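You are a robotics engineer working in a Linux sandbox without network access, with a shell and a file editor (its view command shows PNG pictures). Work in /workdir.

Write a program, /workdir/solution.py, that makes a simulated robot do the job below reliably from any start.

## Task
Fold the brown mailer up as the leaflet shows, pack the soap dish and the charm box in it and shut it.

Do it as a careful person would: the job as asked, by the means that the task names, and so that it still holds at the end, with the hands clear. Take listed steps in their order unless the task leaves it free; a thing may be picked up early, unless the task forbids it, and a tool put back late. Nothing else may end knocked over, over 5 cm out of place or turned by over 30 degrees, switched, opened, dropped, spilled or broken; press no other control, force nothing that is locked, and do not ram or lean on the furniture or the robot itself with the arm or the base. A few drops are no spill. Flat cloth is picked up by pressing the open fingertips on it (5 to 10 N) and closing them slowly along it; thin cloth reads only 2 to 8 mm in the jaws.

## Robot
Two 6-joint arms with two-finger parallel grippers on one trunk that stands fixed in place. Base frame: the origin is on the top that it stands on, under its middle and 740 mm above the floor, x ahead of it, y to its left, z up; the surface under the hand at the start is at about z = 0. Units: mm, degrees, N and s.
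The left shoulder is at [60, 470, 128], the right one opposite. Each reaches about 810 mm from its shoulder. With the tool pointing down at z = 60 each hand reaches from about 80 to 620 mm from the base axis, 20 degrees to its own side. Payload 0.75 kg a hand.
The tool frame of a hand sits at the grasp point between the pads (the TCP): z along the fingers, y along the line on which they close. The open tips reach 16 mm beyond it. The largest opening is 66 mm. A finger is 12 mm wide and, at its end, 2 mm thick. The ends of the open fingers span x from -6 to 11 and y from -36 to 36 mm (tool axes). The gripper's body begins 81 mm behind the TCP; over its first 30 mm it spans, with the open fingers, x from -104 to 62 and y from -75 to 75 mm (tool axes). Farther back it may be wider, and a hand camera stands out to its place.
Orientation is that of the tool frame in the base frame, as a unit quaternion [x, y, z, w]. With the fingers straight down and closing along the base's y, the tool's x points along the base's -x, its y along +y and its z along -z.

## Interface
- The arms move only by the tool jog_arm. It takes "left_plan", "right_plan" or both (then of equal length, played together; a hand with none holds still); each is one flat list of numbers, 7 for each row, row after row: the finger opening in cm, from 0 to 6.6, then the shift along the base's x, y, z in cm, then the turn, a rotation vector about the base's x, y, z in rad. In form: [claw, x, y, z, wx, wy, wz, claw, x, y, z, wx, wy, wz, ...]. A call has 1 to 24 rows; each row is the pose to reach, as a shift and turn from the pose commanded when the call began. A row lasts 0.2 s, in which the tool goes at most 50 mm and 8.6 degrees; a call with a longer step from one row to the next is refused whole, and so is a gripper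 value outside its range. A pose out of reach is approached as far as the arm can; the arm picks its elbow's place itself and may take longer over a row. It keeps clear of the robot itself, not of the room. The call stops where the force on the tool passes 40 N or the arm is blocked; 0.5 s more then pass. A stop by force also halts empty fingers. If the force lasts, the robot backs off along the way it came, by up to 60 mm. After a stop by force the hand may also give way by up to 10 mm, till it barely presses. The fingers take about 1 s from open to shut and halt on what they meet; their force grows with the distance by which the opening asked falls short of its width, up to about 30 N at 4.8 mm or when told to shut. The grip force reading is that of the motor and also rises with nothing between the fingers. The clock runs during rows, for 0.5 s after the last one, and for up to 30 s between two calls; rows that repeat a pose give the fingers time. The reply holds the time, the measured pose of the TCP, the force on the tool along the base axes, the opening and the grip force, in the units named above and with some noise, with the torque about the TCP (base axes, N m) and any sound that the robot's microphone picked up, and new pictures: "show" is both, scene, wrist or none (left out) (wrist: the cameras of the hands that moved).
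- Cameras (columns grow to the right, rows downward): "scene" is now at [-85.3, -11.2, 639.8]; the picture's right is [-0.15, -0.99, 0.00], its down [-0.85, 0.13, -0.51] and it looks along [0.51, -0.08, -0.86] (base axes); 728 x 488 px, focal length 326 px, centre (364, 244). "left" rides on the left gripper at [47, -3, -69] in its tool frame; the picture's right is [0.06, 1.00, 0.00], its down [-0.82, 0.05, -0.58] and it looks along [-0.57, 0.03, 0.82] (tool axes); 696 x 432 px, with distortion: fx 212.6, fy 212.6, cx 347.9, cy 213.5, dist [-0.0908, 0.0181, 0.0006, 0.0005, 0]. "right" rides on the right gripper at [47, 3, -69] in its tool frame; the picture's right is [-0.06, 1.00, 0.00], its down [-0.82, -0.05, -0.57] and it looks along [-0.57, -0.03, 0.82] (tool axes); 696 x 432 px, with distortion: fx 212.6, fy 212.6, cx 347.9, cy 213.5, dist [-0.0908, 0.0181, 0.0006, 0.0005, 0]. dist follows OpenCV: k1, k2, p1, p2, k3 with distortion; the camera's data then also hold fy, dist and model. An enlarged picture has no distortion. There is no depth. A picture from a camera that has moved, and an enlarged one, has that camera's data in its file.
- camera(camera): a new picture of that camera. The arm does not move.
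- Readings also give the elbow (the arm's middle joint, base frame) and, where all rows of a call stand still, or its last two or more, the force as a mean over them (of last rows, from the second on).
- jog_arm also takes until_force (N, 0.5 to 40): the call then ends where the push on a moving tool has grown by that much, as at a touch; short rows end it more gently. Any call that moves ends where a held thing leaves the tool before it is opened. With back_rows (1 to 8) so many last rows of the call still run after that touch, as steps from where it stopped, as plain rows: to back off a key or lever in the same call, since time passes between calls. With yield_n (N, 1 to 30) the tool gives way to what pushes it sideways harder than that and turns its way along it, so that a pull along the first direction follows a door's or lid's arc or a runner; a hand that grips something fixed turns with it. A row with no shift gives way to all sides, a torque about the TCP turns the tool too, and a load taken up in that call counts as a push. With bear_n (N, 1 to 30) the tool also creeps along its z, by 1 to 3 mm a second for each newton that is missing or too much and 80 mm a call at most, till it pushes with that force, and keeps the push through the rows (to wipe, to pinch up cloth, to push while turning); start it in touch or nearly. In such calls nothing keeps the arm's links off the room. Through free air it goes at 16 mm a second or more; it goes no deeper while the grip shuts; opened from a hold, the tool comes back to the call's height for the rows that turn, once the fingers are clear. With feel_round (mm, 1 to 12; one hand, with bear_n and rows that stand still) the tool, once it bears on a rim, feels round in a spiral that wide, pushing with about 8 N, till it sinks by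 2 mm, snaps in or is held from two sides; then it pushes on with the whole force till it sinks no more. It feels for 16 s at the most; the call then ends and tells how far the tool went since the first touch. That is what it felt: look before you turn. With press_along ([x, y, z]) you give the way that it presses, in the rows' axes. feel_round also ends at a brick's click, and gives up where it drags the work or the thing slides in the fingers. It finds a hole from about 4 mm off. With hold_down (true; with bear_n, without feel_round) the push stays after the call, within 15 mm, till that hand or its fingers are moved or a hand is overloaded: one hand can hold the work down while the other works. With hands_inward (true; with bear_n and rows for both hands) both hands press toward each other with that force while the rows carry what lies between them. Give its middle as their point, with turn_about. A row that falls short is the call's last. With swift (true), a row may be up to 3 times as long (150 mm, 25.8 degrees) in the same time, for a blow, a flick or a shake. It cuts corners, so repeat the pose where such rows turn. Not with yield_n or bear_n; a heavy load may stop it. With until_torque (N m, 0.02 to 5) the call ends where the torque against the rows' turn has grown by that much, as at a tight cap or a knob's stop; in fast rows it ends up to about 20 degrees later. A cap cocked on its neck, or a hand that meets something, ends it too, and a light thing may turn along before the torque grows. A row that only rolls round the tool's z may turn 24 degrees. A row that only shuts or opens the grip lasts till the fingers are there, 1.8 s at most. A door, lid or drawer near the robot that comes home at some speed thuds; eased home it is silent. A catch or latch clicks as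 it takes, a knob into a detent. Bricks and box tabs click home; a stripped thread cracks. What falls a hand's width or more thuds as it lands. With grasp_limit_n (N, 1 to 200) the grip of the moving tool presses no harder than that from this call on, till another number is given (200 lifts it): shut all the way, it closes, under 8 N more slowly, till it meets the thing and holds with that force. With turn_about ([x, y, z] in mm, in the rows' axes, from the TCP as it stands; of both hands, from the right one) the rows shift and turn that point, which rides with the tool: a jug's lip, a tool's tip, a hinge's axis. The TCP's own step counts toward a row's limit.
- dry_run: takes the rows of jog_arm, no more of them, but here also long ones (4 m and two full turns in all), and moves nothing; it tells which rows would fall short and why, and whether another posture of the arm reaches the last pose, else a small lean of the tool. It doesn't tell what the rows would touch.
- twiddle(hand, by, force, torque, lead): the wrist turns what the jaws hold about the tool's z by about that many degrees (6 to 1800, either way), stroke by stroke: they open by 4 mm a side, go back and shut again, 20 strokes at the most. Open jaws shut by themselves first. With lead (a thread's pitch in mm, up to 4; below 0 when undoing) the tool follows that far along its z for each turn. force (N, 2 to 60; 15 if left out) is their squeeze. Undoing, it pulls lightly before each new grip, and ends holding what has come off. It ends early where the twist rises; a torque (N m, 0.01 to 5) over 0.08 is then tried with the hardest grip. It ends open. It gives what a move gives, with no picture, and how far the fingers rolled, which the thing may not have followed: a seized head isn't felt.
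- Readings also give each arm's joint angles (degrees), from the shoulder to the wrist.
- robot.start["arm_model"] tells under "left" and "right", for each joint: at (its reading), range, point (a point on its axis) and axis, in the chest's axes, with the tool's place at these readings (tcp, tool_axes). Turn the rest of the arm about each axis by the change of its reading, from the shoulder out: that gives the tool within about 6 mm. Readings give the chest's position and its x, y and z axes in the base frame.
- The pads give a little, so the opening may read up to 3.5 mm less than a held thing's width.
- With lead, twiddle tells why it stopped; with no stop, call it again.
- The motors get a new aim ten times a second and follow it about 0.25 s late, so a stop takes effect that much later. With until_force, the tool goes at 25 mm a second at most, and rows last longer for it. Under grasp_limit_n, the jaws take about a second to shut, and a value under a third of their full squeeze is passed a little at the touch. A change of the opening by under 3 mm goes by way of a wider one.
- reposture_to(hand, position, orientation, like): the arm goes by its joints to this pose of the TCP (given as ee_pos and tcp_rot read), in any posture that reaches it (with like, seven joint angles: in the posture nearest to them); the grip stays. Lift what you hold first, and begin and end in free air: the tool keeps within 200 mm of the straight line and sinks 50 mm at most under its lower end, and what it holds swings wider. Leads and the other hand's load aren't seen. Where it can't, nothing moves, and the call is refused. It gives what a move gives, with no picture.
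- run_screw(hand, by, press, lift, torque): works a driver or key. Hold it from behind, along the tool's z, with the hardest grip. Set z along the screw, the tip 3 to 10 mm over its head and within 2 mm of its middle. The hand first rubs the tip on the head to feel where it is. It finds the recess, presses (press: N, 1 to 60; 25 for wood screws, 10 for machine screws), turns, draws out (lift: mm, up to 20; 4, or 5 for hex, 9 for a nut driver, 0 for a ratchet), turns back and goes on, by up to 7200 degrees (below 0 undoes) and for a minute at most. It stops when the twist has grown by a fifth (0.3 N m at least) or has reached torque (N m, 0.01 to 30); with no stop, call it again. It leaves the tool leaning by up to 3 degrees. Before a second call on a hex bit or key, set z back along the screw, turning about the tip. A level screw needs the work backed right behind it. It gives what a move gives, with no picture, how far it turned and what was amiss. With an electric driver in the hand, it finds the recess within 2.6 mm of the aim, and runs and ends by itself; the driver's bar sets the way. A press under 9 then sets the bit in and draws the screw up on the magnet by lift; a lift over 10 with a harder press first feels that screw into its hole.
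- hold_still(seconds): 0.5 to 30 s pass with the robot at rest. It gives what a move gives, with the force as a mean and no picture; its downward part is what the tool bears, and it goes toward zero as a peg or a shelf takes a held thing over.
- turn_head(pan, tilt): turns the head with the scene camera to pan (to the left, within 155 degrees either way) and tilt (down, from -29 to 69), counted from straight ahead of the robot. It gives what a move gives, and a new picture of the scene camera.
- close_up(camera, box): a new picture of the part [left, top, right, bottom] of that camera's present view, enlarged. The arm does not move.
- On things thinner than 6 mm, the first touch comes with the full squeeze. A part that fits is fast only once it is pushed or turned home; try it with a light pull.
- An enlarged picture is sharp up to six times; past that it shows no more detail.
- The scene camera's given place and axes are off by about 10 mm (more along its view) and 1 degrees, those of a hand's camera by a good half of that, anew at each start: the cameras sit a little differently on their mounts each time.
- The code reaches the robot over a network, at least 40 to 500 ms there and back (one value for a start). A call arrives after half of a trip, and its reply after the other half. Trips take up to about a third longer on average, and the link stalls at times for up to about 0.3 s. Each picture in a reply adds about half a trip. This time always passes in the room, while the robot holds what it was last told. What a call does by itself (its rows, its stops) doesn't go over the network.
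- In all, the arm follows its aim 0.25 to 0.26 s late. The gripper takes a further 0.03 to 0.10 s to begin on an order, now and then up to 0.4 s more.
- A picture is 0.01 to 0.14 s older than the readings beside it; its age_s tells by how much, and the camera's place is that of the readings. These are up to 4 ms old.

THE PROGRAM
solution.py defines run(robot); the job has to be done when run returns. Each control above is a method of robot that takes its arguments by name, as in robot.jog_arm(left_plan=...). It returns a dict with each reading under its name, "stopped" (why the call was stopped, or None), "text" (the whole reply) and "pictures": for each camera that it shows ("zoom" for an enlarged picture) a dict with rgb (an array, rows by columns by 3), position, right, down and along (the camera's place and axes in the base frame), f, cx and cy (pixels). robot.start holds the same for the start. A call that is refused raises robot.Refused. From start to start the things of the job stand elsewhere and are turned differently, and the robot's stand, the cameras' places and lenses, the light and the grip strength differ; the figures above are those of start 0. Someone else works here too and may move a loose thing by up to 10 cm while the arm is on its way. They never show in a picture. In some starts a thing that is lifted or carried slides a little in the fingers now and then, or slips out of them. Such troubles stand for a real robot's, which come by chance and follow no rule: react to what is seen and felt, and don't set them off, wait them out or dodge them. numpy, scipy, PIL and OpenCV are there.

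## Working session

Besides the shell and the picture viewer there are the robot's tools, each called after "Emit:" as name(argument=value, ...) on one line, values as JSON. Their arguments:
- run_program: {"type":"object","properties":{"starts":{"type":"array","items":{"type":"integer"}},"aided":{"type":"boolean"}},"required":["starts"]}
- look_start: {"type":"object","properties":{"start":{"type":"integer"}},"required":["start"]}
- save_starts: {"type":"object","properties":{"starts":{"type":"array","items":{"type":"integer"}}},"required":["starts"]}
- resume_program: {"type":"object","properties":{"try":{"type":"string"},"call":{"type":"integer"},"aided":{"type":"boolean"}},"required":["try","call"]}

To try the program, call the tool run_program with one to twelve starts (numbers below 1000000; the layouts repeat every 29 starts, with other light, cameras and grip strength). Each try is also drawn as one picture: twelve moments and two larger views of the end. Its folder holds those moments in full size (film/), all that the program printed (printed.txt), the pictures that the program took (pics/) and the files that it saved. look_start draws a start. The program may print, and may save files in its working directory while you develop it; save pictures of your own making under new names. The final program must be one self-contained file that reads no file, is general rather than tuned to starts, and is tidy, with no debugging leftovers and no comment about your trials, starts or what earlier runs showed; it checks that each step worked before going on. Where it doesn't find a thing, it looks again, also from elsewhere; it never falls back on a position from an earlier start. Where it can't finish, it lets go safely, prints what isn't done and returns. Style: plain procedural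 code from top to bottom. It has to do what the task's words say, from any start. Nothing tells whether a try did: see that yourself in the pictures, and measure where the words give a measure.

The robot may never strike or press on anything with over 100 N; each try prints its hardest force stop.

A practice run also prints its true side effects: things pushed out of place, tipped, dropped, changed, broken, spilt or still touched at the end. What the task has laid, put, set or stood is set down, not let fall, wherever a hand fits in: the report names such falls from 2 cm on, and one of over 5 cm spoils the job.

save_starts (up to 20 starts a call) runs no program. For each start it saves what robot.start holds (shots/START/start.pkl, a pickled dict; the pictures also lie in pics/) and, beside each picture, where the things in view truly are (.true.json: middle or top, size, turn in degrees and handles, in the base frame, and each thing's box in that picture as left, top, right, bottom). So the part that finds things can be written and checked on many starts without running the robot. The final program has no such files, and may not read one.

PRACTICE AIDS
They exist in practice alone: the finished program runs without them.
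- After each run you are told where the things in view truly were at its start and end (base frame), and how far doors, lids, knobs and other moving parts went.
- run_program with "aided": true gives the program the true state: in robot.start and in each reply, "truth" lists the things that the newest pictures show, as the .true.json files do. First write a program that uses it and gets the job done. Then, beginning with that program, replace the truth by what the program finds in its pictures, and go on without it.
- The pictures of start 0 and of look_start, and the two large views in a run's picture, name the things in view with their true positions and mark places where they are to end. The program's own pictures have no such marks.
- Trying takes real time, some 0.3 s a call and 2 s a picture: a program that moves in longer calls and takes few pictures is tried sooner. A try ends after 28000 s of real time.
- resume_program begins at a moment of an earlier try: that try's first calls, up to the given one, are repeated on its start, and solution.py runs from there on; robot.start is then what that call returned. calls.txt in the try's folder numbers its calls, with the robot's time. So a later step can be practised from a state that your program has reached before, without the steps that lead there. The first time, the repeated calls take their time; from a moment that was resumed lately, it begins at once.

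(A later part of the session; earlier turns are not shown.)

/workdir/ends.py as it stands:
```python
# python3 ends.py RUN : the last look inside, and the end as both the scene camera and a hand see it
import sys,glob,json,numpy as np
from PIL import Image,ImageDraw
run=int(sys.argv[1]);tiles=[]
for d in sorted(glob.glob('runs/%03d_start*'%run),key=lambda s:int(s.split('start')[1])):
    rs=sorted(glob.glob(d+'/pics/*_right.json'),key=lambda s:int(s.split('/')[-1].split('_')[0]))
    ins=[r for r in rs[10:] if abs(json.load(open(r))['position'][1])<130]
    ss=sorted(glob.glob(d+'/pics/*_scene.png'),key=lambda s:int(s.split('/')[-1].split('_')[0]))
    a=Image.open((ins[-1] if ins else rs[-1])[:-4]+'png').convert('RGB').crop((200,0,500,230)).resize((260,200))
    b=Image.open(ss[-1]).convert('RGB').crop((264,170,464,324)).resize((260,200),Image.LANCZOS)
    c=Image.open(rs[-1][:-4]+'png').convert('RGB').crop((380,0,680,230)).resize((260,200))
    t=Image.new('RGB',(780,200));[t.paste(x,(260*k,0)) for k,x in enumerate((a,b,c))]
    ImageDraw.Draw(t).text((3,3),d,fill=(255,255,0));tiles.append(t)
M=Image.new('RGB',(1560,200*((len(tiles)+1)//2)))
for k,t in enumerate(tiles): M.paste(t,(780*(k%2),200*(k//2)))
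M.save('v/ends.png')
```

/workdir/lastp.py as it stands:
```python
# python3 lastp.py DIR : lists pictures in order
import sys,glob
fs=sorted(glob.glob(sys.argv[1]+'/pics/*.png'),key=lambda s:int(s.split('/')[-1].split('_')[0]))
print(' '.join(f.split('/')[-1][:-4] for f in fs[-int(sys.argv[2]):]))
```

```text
truly, at the end (base frame, mm): brown mailer left wall top middle [242.0, -84.0, 61.0], turned to 83.5 degrees (shut 90.0, open 0.0); brown mailer right wall top middle [236.0, 86.0, 61.0], turned to 85.2 degrees (shut 90.0, open 0.0); brown mailer left outer wall middle [242.0, -88.0, 31.0], turned to 89.6 degrees (shut 90.0, open 0.0); brown mailer right outer wall middle [236.0, 89.0, 31.0], turned to 89.5 degrees (shut 90.0, open 0.0); brown mailer left inner wall middle [242.0, -80.0, 32.0], turned to 95.8 degrees (shut 90.0, open 0.0); brown mailer left lid wing middle [241.0, -74.0, 37.0], turned to 95.6 degrees (shut 90.0, open 0.0); brown mailer right inner wall middle [236.0, 82.0, 32.0], turned to 94.1 degrees (shut 90.0, open 0.0); brown mailer right lid wing middle [236.0, 76.0, 37.0], turned to 94.5 degrees (shut 90.0, open 0.0); brown mailer lid middle [239.0, 1.0, 58.0], turned to 91.1 degrees (shut 90.0, open 0.0); brown mailer front wall middle [296.0, 3.0, 31.0], turned to 89.0 degrees (shut 90.0, open 0.0); brown mailer back wall middle [183.0, -1.0, 31.0], turned to 91.3 degrees (shut 90.0, open 0.0)
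truly, parts that move: brown mailer left front ear turns from 90 (shut) to 0 (open) degrees: -0 at the start, -30.6 to 152 on the way, 89.5 at the end; brown mailer left outer wall turns from 90 (shut) to 0 (open) degrees: -0 at the start, -0.1 to 90.5 on the way, 89.6 at the end; brown mailer left wall top turns from 90 (shut) to 0 (open) degrees: 0 at the start, 0 to 91.2 on the way, 83.5 at the end; brown mailer left inner wall turns from 90 (shut) to 0 (open) degrees: 0 at the start, 0 to 111.5 on the way, 95.8 at the end; brown mailer front wall turns from 90 (shut) to 0 (open) degrees: 0 at the start, 0 to 149.2 on the way, 89 at the end; brown mailer left back ear turns from 90 (shut) to 0 (open) degrees: 0 at the start, -30.6 to 147.7 on the way, 89.5 at the end; brown mailer back wall turns from 90 (shut) to 0 (open) degrees: -0 at the start, -0.1 to 149 on the way, 91.3 at the end; brown mailer right front ear turns from 90 (shut) to 0 (open) degrees: -0 at the start, -30.6 to 151.3 on the way, 89.5 at the end
The mailer is folded, packed and shut.

start 142: the program ran to its end; ended at 863 s after 459 calls; force stops 0; side effects: none; picture: runs/106_start142/film.png
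truly, at the start (base frame, mm): brown mailer middle [196.0, 3.0, 2.0], turned 111.0 degrees; soap dish middle [124.0, 313.0, 9.0], turned 103.0 degrees; brown mailer inside top [192.0, 2.0, 3.0], turned 111.0 degrees; charm box middle [134.0, -302.0, 9.0], turned 129.0 degrees; brown mailer right front ear middle [236.0, 136.0, 2.0], turned to -0.0 degrees (shut 90.0, open 0.0); brown mailer front wall middle [276.0, 33.0, 2.0], turned to 0.0 degrees (shut 90.0, open 0.0); brown mailer left front ear middle [314.0, -70.0, 2.0], turned to -0.0 degrees (shut 90.0, open 0.0); brown mailer left wall top middle [249.0, -138.0, 2.0], turned to 0.0 degrees (shut 90.0, open 0.0); brown mailer left inner wall middle [261.0, -168.0, 2.0], turned to 0.0 degrees (shut 90.0, open 0.0); brown mailer right outer wall middle [154.0, 113.0, 2.0], turned to -0.0 degrees (shut 90.0, open 0.0); brown mailer left outer wall middle [238.0, -107.0, 2.0], turned to -0.0 degrees (shut 90.0, open 0.0); brown mailer right wall top middle [143.0, 144.0, 2.0], turned to 0.0 degrees (shut 90.0, open 0.0); brown mailer right inner wall middle [131.0, 174.0, 2.0], turned to 0.0 degrees (shut 90.0, open 0.0); brown mailer left back ear middle [156.0, -130.0, 2.0], turned to 0.0 degrees (shut 90.0, open 0.0); brown mailer right back ear middle [78.0, 76.0, 2.0], turned to 0.0 degrees (shut 90.0, open 0.0); brown mailer back wall middle [115.0, -27.0, 2.0], turned to -0.0 degrees (shut 90.0, open 0.0)
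truly, at the end (base frame, mm): brown mailer right wall top middle [231.0, 88.0, 61.0], turned to 85.6 degrees (shut 90.0, open 0.0); brown mailer left wall top middle [232.0, -82.0, 61.0], turned to 84.0 degrees (shut 90.0, open 0.0); brown mailer right front ear middle [263.0, 88.0, 30.0], turned to 89.5 degrees (shut 90.0, open 0.0); brown mailer left front ear middle [264.0, -82.0, 30.0], turned to 89.5 degrees (shut 90.0, open 0.0); brown mailer right outer wall middle [231.0, 92.0, 31.0], turned to 89.5 degrees (shut 90.0, open 0.0); brown mailer left outer wall middle [232.0, -85.0, 31.0], turned to 89.5 degrees (shut 90.0, open 0.0); brown mailer right inner wall middle [231.0, 85.0, 32.0], turned to 93.7 degrees (shut 90.0, open 0.0); brown mailer left inner wall middle [232.0, -78.0, 32.0], turned to 95.2 degrees (shut 90.0, open 0.0); brown mailer right lid wing middle [227.0, 78.0, 37.0], turned to 94.8 degrees (shut 90.0, open 0.0); brown mailer left lid wing middle [228.0, -69.0, 37.0], turned to 102.0 degrees (shut 90.0, open 0.0); brown mailer lid middle [228.0, 3.0, 58.0], turned to 94.7 degrees (shut 90.0, open 0.0); brown mailer front wall middle [289.0, 3.0, 31.0], turned to 88.4 degrees (shut 90.0, open 0.0); brown mailer tuck flap middle [284.0, 3.0, 30.0], turned to 84.4 degrees (shut 90.0, open 0.0); brown mailer back wall middle [174.0, 3.0, 31.0], turned to 87.7 degrees (shut 90.0, open 0.0)
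truly, parts that move: brown mailer right front ear turns from 90 (shut) to 0 (open) degrees: -0 at the start, -37.9 to 153.1 on the way, 89.5 at the end; brown mailer front wall turns from 90 (shut) to 0 (open) degrees: 0 at the start, -0.1 to 151 on the way, 88.4 at the end; brown mailer left front ear turns from 90 (shut) to 0 (open) degrees: -0 at the start, -37.9 to 151.3 on the way, 89.5 at the end; brown mailer left wall top turns from 90 (shut) to 0 (open) degrees: 0 at the start, 0 to 91.5 on the way, 84 at the end; brown mailer left inner wall turns from 90 (shut) to 0 (open) degrees: 0 at the start, 0 to 111.2 on the way, 95.2 at the end; brown mailer right outer wall turns from 90 (shut) to 0 (open) degrees: -0 at the start, -0 to 90.5 on the way, 89.5 at the end; brown mailer left outer wall turns from 90 (shut) to 0 (open) degrees: -0 at the start, -0 to 90.4 on the way, 89.5 at the end; brown mailer right wall top turns from 90 (shut) to 0 (open) degrees: 0 at the start, 0 to 98.1 on the way, 85.6 at the end
The mailer is folded, packed and shut.

start 143: the program ran to its end; ended at 883 s after 481 calls; force stops 0; side effects: none; picture: runs/106_start143/film.png
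truly, at the start (base frame, mm): brown mailer middle [210.0, -53.0, 2.0], turned 116.0 degrees; soap dish middle [90.0, 328.0, 9.0], turned -17.0 degrees; brown mailer inside top [206.0, -55.0, 3.0], turned 116.0 degrees; charm box middle [195.0, -324.0, 9.0], turned -4.0 degrees; brown mailer left inner wall middle [290.0, -218.0, 2.0], turned to 0.0 degrees (shut 90.0, open 0.0); brown mailer right front ear middle [237.0, 83.0, 2.0], turned to -0.0 degrees (shut 90.0, open 0.0); brown mailer left wall top middle [276.0, -189.0, 2.0], turned to 0.0 degrees (shut 90.0, open 0.0); brown mailer front wall middle [287.0, -16.0, 2.0], turned to 0.0 degrees (shut 90.0, open 0.0); brown mailer left outer wall middle [262.0, -159.0, 2.0], turned to -0.0 degrees (shut 90.0, open 0.0); brown mailer left front ear middle [334.0, -115.0, 2.0], turned to -0.0 degrees (shut 90.0, open 0.0); brown mailer left back ear middle [182.0, -189.0, 2.0], turned to 0.0 degrees (shut 90.0, open 0.0); brown mailer right outer wall middle [158.0, 53.0, 2.0], turned to -0.0 degrees (shut 90.0, open 0.0); brown mailer right wall top middle [143.0, 82.0, 2.0], turned to 0.0 degrees (shut 90.0, open 0.0); brown mailer right inner wall middle [129.0, 111.0, 2.0], turned to 0.0 degrees (shut 90.0, open 0.0); brown mailer left lid wing middle [99.0, -217.0, 2.0], turned to 0.0 degrees (shut 90.0, open 0.0); brown mailer right back ear middle [85.0, 8.0, 2.0], turned to 0.0 degrees (shut 90.0, open 0.0)
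truly, at the end (base frame, mm): brown mailer left wall top middle [239.0, -87.0, 61.0], turned to 84.2 degrees (shut 90.0, open 0.0); brown mailer right wall top middle [231.0, 83.0, 61.0], turned to 85.6 degrees (shut 90.0, open 0.0); brown mailer left outer wall middle [239.0, -91.0, 31.0], turned to 89.6 degrees (shut 90.0, open 0.0); brown mailer right outer wall middle [231.0, 86.0, 31.0], turned to 89.5 degrees (shut 90.0, open 0.0); brown mailer left inner wall middle [239.0, -83.0, 32.0], turned to 95.1 degrees (shut 90.0, open 0.0); brown mailer right inner wall middle [231.0, 79.0, 32.0], turned to 93.7 degrees (shut 90.0, open 0.0); brown mailer left lid wing middle [238.0, -75.0, 37.0], turned to 102.0 degrees (shut 90.0, open 0.0); brown mailer right lid wing middle [231.0, 72.0, 37.0], turned to 97.8 degrees (shut 90.0, open 0.0); brown mailer lid middle [235.0, -2.0, 58.0], turned to 91.3 degrees (shut 90.0, open 0.0); brown mailer front wall middle [292.0, 1.0, 31.0], turned to 89.1 degrees (shut 90.0, open 0.0); brown mailer tuck flap middle [289.0, 0.0, 30.0], turned to 88.2 degrees (shut 90.0, open 0.0); brown mailer back wall middle [179.0, -5.0, 31.0], turned to 91.1 degrees (shut 90.0, open 0.0)
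truly, parts that move: brown mailer left inner wall turns from 90 (shut) to 0 (open) degrees: 0 at the start, 0 to 109.2 on the way, 95.1 at the end; brown mailer right front ear turns from 90 (shut) to 0 (open) degrees: -0 at the start, -29.8 to 151.9 on the way, 89.5 at the end; brown mailer left wall top turns from 90 (shut) to 0 (open) degrees: 0 at the start, -0.1 to 90.7 on the way, 84.2 at the end; brown mailer front wall turns from 90 (shut) to 0 (open) degrees: 0 at the start, 0 to 149.1 on the way, 89.1 at the end; brown mailer left outer wall turns from 90 (shut) to 0 (open) degrees: -0 at the start, -0 to 90.4 on the way, 89.6 at the end; brown mailer left front ear turns from 90 (shut) to 0 (open) degrees: -0 at the start, -29.8 to 152.3 on the way, 89.5 at the end; brown mailer left back ear turns from 90 (shut) to 0 (open) degrees: 0 at the start, -26.4 to 147.4 on the way, 89.5 at the end; brown mailer right outer wall turns from 90 (shut) to 0 (open) degrees: -0 at the start, -0 to 90.5 on the way, 89.5 at the end
A step has to be done again: the charm box is not in the hand.
The mailer is folded, packed and shut.

start 144: the program ran to its end; ended at 960 s after 456 calls; force stops 0; side effects: none; picture: runs/106_start144/film.png
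truly, at the start (base frame, mm): brown mailer middle [178.0, -16.0, 2.0], turned 91.0 degrees; soap dish middle [198.0, 345.0, 9.0], turned 22.0 degrees; brown mailer inside top [174.0, -16.0, 3.0], turned 91.0 degrees; charm box middle [119.0, -292.0, 9.0], turned -164.0 degrees; brown mailer right front ear middle [261.0, 95.0, 2.0], turned to -0.0 degrees (shut 90.0, open 0.0); brown mailer left front ear middle [264.0, -124.0, 2.0], turned to -0.0 degrees (shut 90.0, open 0.0); brown mailer right inner wall middle [175.0, 167.0, 2.0], turned to 0.0 degrees (shut 90.0, open 0.0); brown mailer left wall top middle [180.0, -167.0, 2.0], turned to 0.0 degrees (shut 90.0, open 0.0); brown mailer left outer wall middle [180.0, -134.0, 2.0], turned to -0.0 degrees (shut 90.0, open 0.0); brown mailer left inner wall middle [181.0, -199.0, 2.0], turned to 0.0 degrees (shut 90.0, open 0.0); brown mailer right wall top middle [176.0, 135.0, 2.0], turned to 0.0 degrees (shut 90.0, open 0.0); brown mailer front wall middle [264.0, -15.0, 2.0], turned to 0.0 degrees (shut 90.0, open 0.0); brown mailer right outer wall middle [176.0, 102.0, 2.0], turned to -0.0 degrees (shut 90.0, open 0.0); brown mailer left back ear middle [95.0, -127.0, 2.0], turned to 0.0 degrees (shut 90.0, open 0.0); brown mailer right back ear middle [92.0, 93.0, 2.0], turned to 0.0 degrees (shut 90.0, open 0.0); brown mailer back wall middle [92.0, -17.0, 2.0], turned to -0.0 degrees (shut 90.0, open 0.0)
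truly, at the end (base frame, mm): brown mailer left wall top middle [234.0, -83.0, 61.0], turned to 84.7 degrees (shut 90.0, open 0.0); brown mailer right wall top middle [229.0, 87.0, 61.0], turned to 85.1 degrees (shut 90.0, open 0.0); brown mailer left outer wall middle [234.0, -86.0, 31.0], turned to 89.5 degrees (shut 90.0, open 0.0); brown mailer left inner wall middle [234.0, -79.0, 32.0], turned to 94.5 degrees (shut 90.0, open 0.0); brown mailer right outer wall middle [228.0, 91.0, 31.0], turned to 89.5 degrees (shut 90.0, open 0.0); brown mailer left lid wing middle [233.0, -74.0, 37.0], turned to 92.9 degrees (shut 90.0, open 0.0); brown mailer right inner wall middle [229.0, 84.0, 32.0], turned to 94.2 degrees (shut 90.0, open 0.0); brown mailer right lid wing middle [229.0, 75.0, 37.0], turned to 101.4 degrees (shut 90.0, open 0.0); brown mailer lid middle [231.0, 2.0, 58.0], turned to 91.1 degrees (shut 90.0, open 0.0); brown mailer front wall middle [288.0, 4.0, 31.0], turned to 89.1 degrees (shut 90.0, open 0.0); brown mailer tuck flap middle [285.0, 4.0, 30.0], turned to 88.5 degrees (shut 90.0, open 0.0); brown mailer back wall middle [175.0, 1.0, 31.0], turned to 91.3 degrees (shut 90.0, open 0.0)
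truly, parts that move: brown mailer right front ear turns from 90 (shut) to 0 (open) degrees: -0 at the start, -30.7 to 153.5 on the way, 89.5 at the end; brown mailer left front ear turns from 90 (shut) to 0 (open) degrees: -0 at the start, -30.7 to 151.5 on the way, 89.5 at the end; brown mailer right inner wall turns from 90 (shut) to 0 (open) degrees: 0 at the start, 0 to 111.5 on the way, 94.2 at the end; brown mailer left wall top turns from 90 (shut) to 0 (open) degrees: 0 at the start, 0 to 90.9 on the way, 84.7 at the end; brown mailer left outer wall turns from 90 (shut) to 0 (open) degrees: -0 at the start, -0 to 90.4 on the way, 89.5 at the end; brown mailer left inner wall turns from 90 (shut) to 0 (open) degrees: 0 at the start, 0 to 109.1 on the way, 94.5 at the end; brown mailer right wall top turns from 90 (shut) to 0 (open) degrees: 0 at the start, 0 to 98.1 on the way, 85.1 at the end; brown mailer front wall turns from 90 (shut) to 0 (open) degrees: 0 at the start, 0 to 149.3 on the way, 89.1 at the end
The mailer is folded, packed and shut.

start 145: the program ran to its end; ended at 1005 s after 542 calls; force stops 0; side effects: none; picture: runs/106_start145/film.png
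truly, at the start (base frame, mm): brown mailer middle [99.0, -143.0, 2.0], turned -97.0 degrees; soap dish middle [309.0, -415.0, 9.0], turned 176.0 degrees; brown mailer inside top [103.0, -143.0, 3.0], turned -97.0 degrees; charm box middle [183.0, 131.0, 9.0], turned -167.0 degrees; marbled canister middle [555.0, 495.0, 55.0], turned -89.0 degrees; marbled canister middle [565.0, 380.0, 55.0], turned -98.0 degrees; tape dispenser middle [535.0, -470.0, 36.0], turned -102.0 degrees; folded teal t-shirt middle [355.0, 656.0, 30.0], turned -89.0 degrees; folded teal t-shirt middle [361.0, 661.0, 10.0], turned -91.0 degrees; brown mailer right lid wing middle [257.0, -261.0, 2.0], turned to 0.0 degrees (shut 90.0, open 0.0); pen pot middle [560.0, 250.0, 49.0], turned -90.0 degrees; leaflet middle [504.0, -132.0, 133.0], turned -94.0 degrees; brown mailer tuck flap middle [348.0, -173.0, 2.0], turned to -0.0 degrees (shut 90.0, open 0.0); brown mailer right back ear middle [170.0, -262.0, 2.0], turned to 0.0 degrees (shut 90.0, open 0.0); brown mailer lid middle [268.0, -163.0, 2.0], turned to -0.0 degrees (shut 90.0, open 0.0); brown mailer right inner wall middle [77.0, -325.0, 2.0], turned to 0.0 degrees (shut 90.0, open 0.0)
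truly, at the end (base frame, mm): brown mailer middle [160.0, 1.0, 2.0], turned 90.0 degrees; brown mailer left wall top middle [160.0, -84.0, 61.0], turned to 86.3 degrees (shut 90.0, open 0.0); brown mailer right wall top middle [161.0, 87.0, 61.0], turned to 85.6 degrees (shut 90.0, open 0.0); brown mailer left outer wall middle [160.0, -87.0, 31.0], turned to 89.5 degrees (shut 90.0, open 0.0); brown mailer right outer wall middle [161.0, 90.0, 31.0], turned to 89.5 degrees (shut 90.0, open 0.0); brown mailer left inner wall middle [160.0, -80.0, 32.0], turned to 93.0 degrees (shut 90.0, open 0.0); brown mailer right inner wall middle [161.0, 83.0, 32.0], turned to 93.7 degrees (shut 90.0, open 0.0); brown mailer left lid wing middle [159.0, -74.0, 37.0], turned to 94.1 degrees (shut 90.0, open 0.0); brown mailer right lid wing middle [161.0, 76.0, 37.0], turned to 96.3 degrees (shut 90.0, open 0.0); brown mailer lid middle [160.0, 1.0, 58.0], turned to 91.1 degrees (shut 90.0, open 0.0); brown mailer front wall middle [217.0, 1.0, 31.0], turned to 89.0 degrees (shut 90.0, open 0.0); brown mailer back wall middle [105.0, 2.0, 31.0], turned to 91.3 degrees (shut 90.0, open 0.0); leaflet middle [504.0, -132.0, 133.0], turned -94.0 degrees; pen pot middle [560.0, 250.0, 49.0], turned -90.0 degrees; marbled canister middle [565.0, 380.0, 55.0], turned -98.0 degrees; tape dispenser middle [535.0, -470.0, 36.0], turned -102.0 degrees
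truly, parts that move: brown mailer right lid wing turns from 90 (shut) to 0 (open) degrees: 0 at the start, 0 to 162.8 on the way, 96.3 at the end; brown mailer tuck flap turns from 90 (shut) to 0 (open) degrees: -0 at the start, -0.5 to 124.4 on the way, 88.5 at the end; brown mailer right back ear turns from 90 (shut) to 0 (open) degrees: 0 at the start, -29.9 to 147.4 on the way, 89.5 at the end; brown mailer lid turns from 90 (shut) to 0 (open) degrees: -0 at the start, -3 to 91.1 on the way, 91.1 at the end; brown mailer right inner wall turns from 90 (shut) to 0 (open) degrees: 0 at the start, 0 to 107.9 on the way, 93.7 at the end; brown mailer back wall turns from 90 (shut) to 0 (open) degrees: -0 at the start, -0.1 to 148.8 on the way, 91.3 at the end; brown mailer right outer wall turns from 90 (shut) to 0 (open) degrees: -0 at the start, -0 to 90.4 on the way, 89.5 at the end; brown mailer right wall top turns from 90 (shut) to 0 (open) degrees: 0 at the start, 0 to 97.8 on the way, 85.6 at the end
The mailer is folded, packed and shut.
```

```bash
cd /workdir && python3 ends.py 106; python3 lastp.py runs/106_start143 36; python3 lastp.py runs/106_start140 90 | cut -c1-700; cmp solution.py runs/106_start143/solution.py && echo same
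```

```text
338_scene 339_left 340_right 341_scene 343_left 349_left 365_scene 366_left 367_right 369_right 371_scene 373_right 389_scene 390_left 391_right 393_right 395_scene 397_right 403_right 422_scene 423_left 424_right 426_right 442_scene 443_left 444_right 446_right 464_scene 465_left 466_right 480_scene 481_left 482_right 520_scene 521_left 522_right
020_right 023_left 024_right 027_left 028_right 031_scene 033_scene 034_left 035_right 036_scene 038_left 046_scene 047_scene 049_scene 050_left 051_right 058_scene 059_left 060_right 067_scene 068_left 069_right 095_scene 096_left 097_right 104_scene 105_left 106_right 133_scene 134_left 135_right 177_scene 178_left 179_right 180_scene 181_scene 187_scene 188_left 189_right 195_scene 196_left 197_right 199_scene 200_left 201_right 202_scene 203_scene 232_scene 233_left 234_right 235_scene 236_scene 267_scene 268_left 269_right 270_scene 271_scene 328_scene 329_left 330_right 331_scene 332_scene 384_scene 385_left 386_right 387_scene 389_left 408_scene 409_left 410_right 412_right 414_scene 
same
```

View /workdir/v/ends.png

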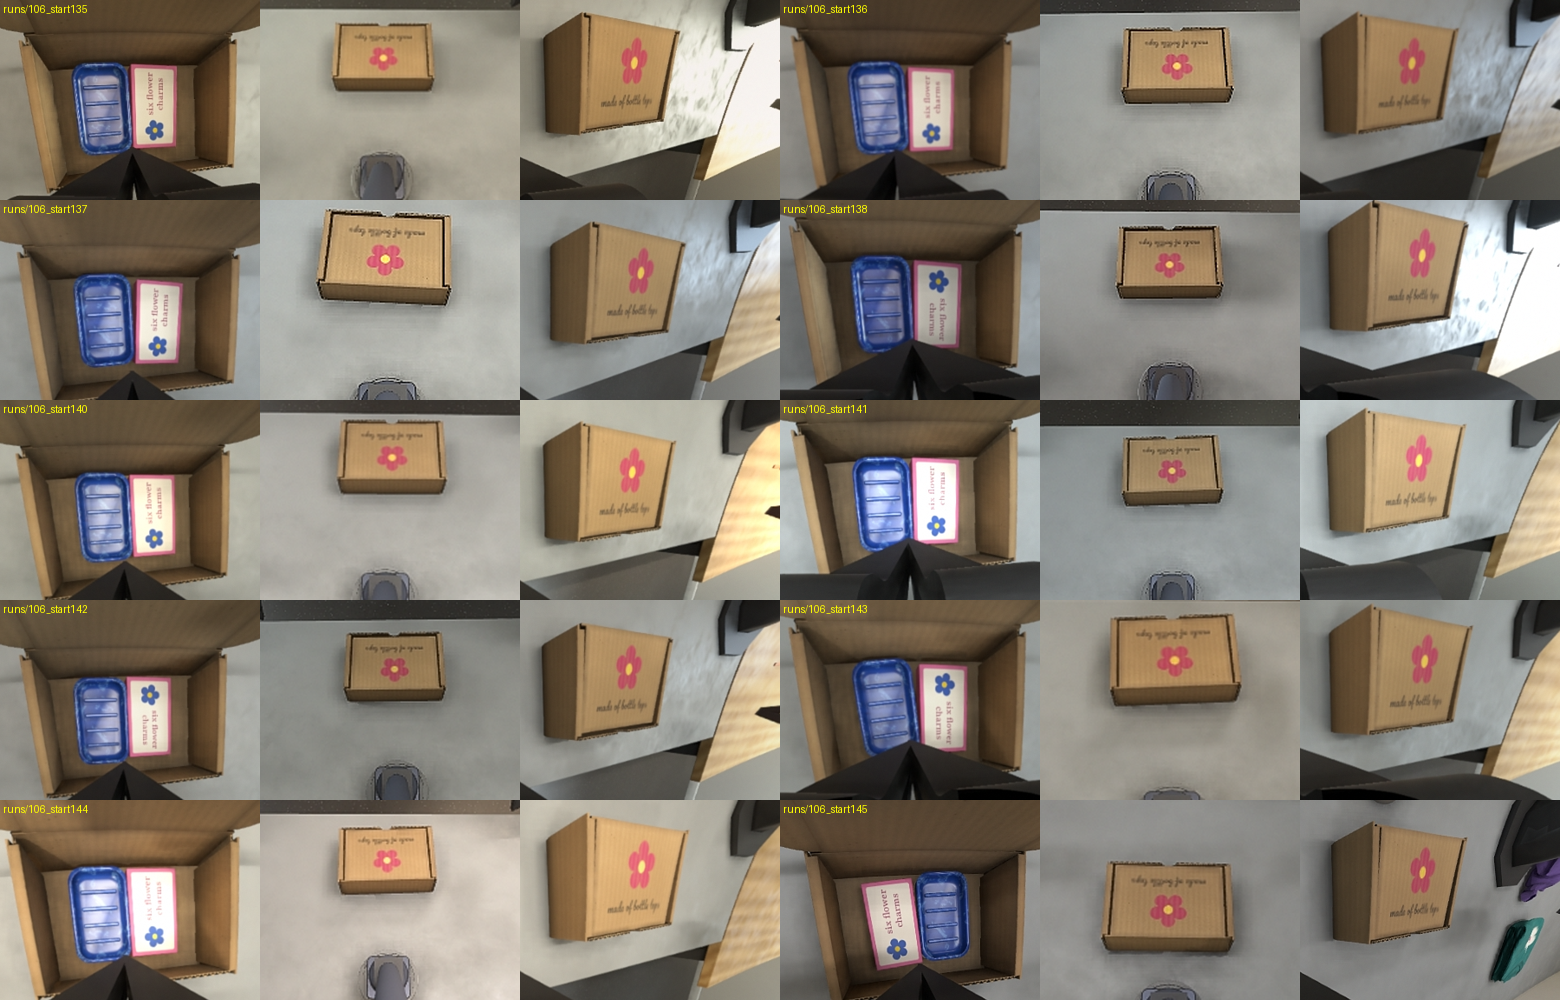

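```bash
cd /workdir && python3 - <<'EOF'
from PIL import Image
a=Image.open('runs/106_start143/pics/371_scene.png').convert('RGB').crop((230,120,630,330)).resize((600,315),Image.LANCZOS)
b=Image.open('runs/106_start143/pics/395_scene.png').convert('RGB').crop((230,120,630,330)).resize((600,315),Image.LANCZOS)
c=Image.open('runs/104_start116/pics/511_scene.png').convert('RGB').crop((320,35,530,185)).resize((882,630),Image.LANCZOS)
M=Image.new('RGB',(1482,630));M.paste(a,(0,0));M.paste(b,(0,315));M.paste(c,(600,0));M.save('v/a.png')
EOF
grep -nE "#" solution.py | grep -v -- "-----" | cut -c1-125 | head -30; grep -nE "open\(|pickle|truth|import " solution.py
```

```text
19:STIFFNESS = np.array([43., 265., 227., 78., 37., 10.4])    # of the joints, N m/rad
20:WEIGHT = 9.5                                               # as much of a hand's weight as its motors leave uncarried
21:STICK = np.array([.26, .48, .45, .15, .15, .27])           # how far friction keeps the joints behind, degrees
24:TIP = np.array([2.5, 0., 16.])                             # from the TCP to the middle of the fingertips
25:SPREAD = np.array([0., .515, 0.])                          # from there to a fingertip, for each mm of opening
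26:S = {}                                                     # all that the program knows
771:TOPS = {'soap dish': 6., 'charm box': 17.}                 # the height at which a finger meets their middles
799:BENCH = np.array([235., 0., 90.])                          # where both hands reach all round the mailer
800:CLOSE_BENCH = np.array([180., 0., 90.])                    # the same on a deep table, with things at its back
801:ROOM = 380.                                                # how far ahead such a table is taken to be free
8:import re
9:from contextlib import suppress
11:import numpy as np
12:import cv2
13:from scipy.ndimage import map_coordinates
14:from scipy.spatial import cKDTree
15:from scipy.spatial.transform import Rotation
```

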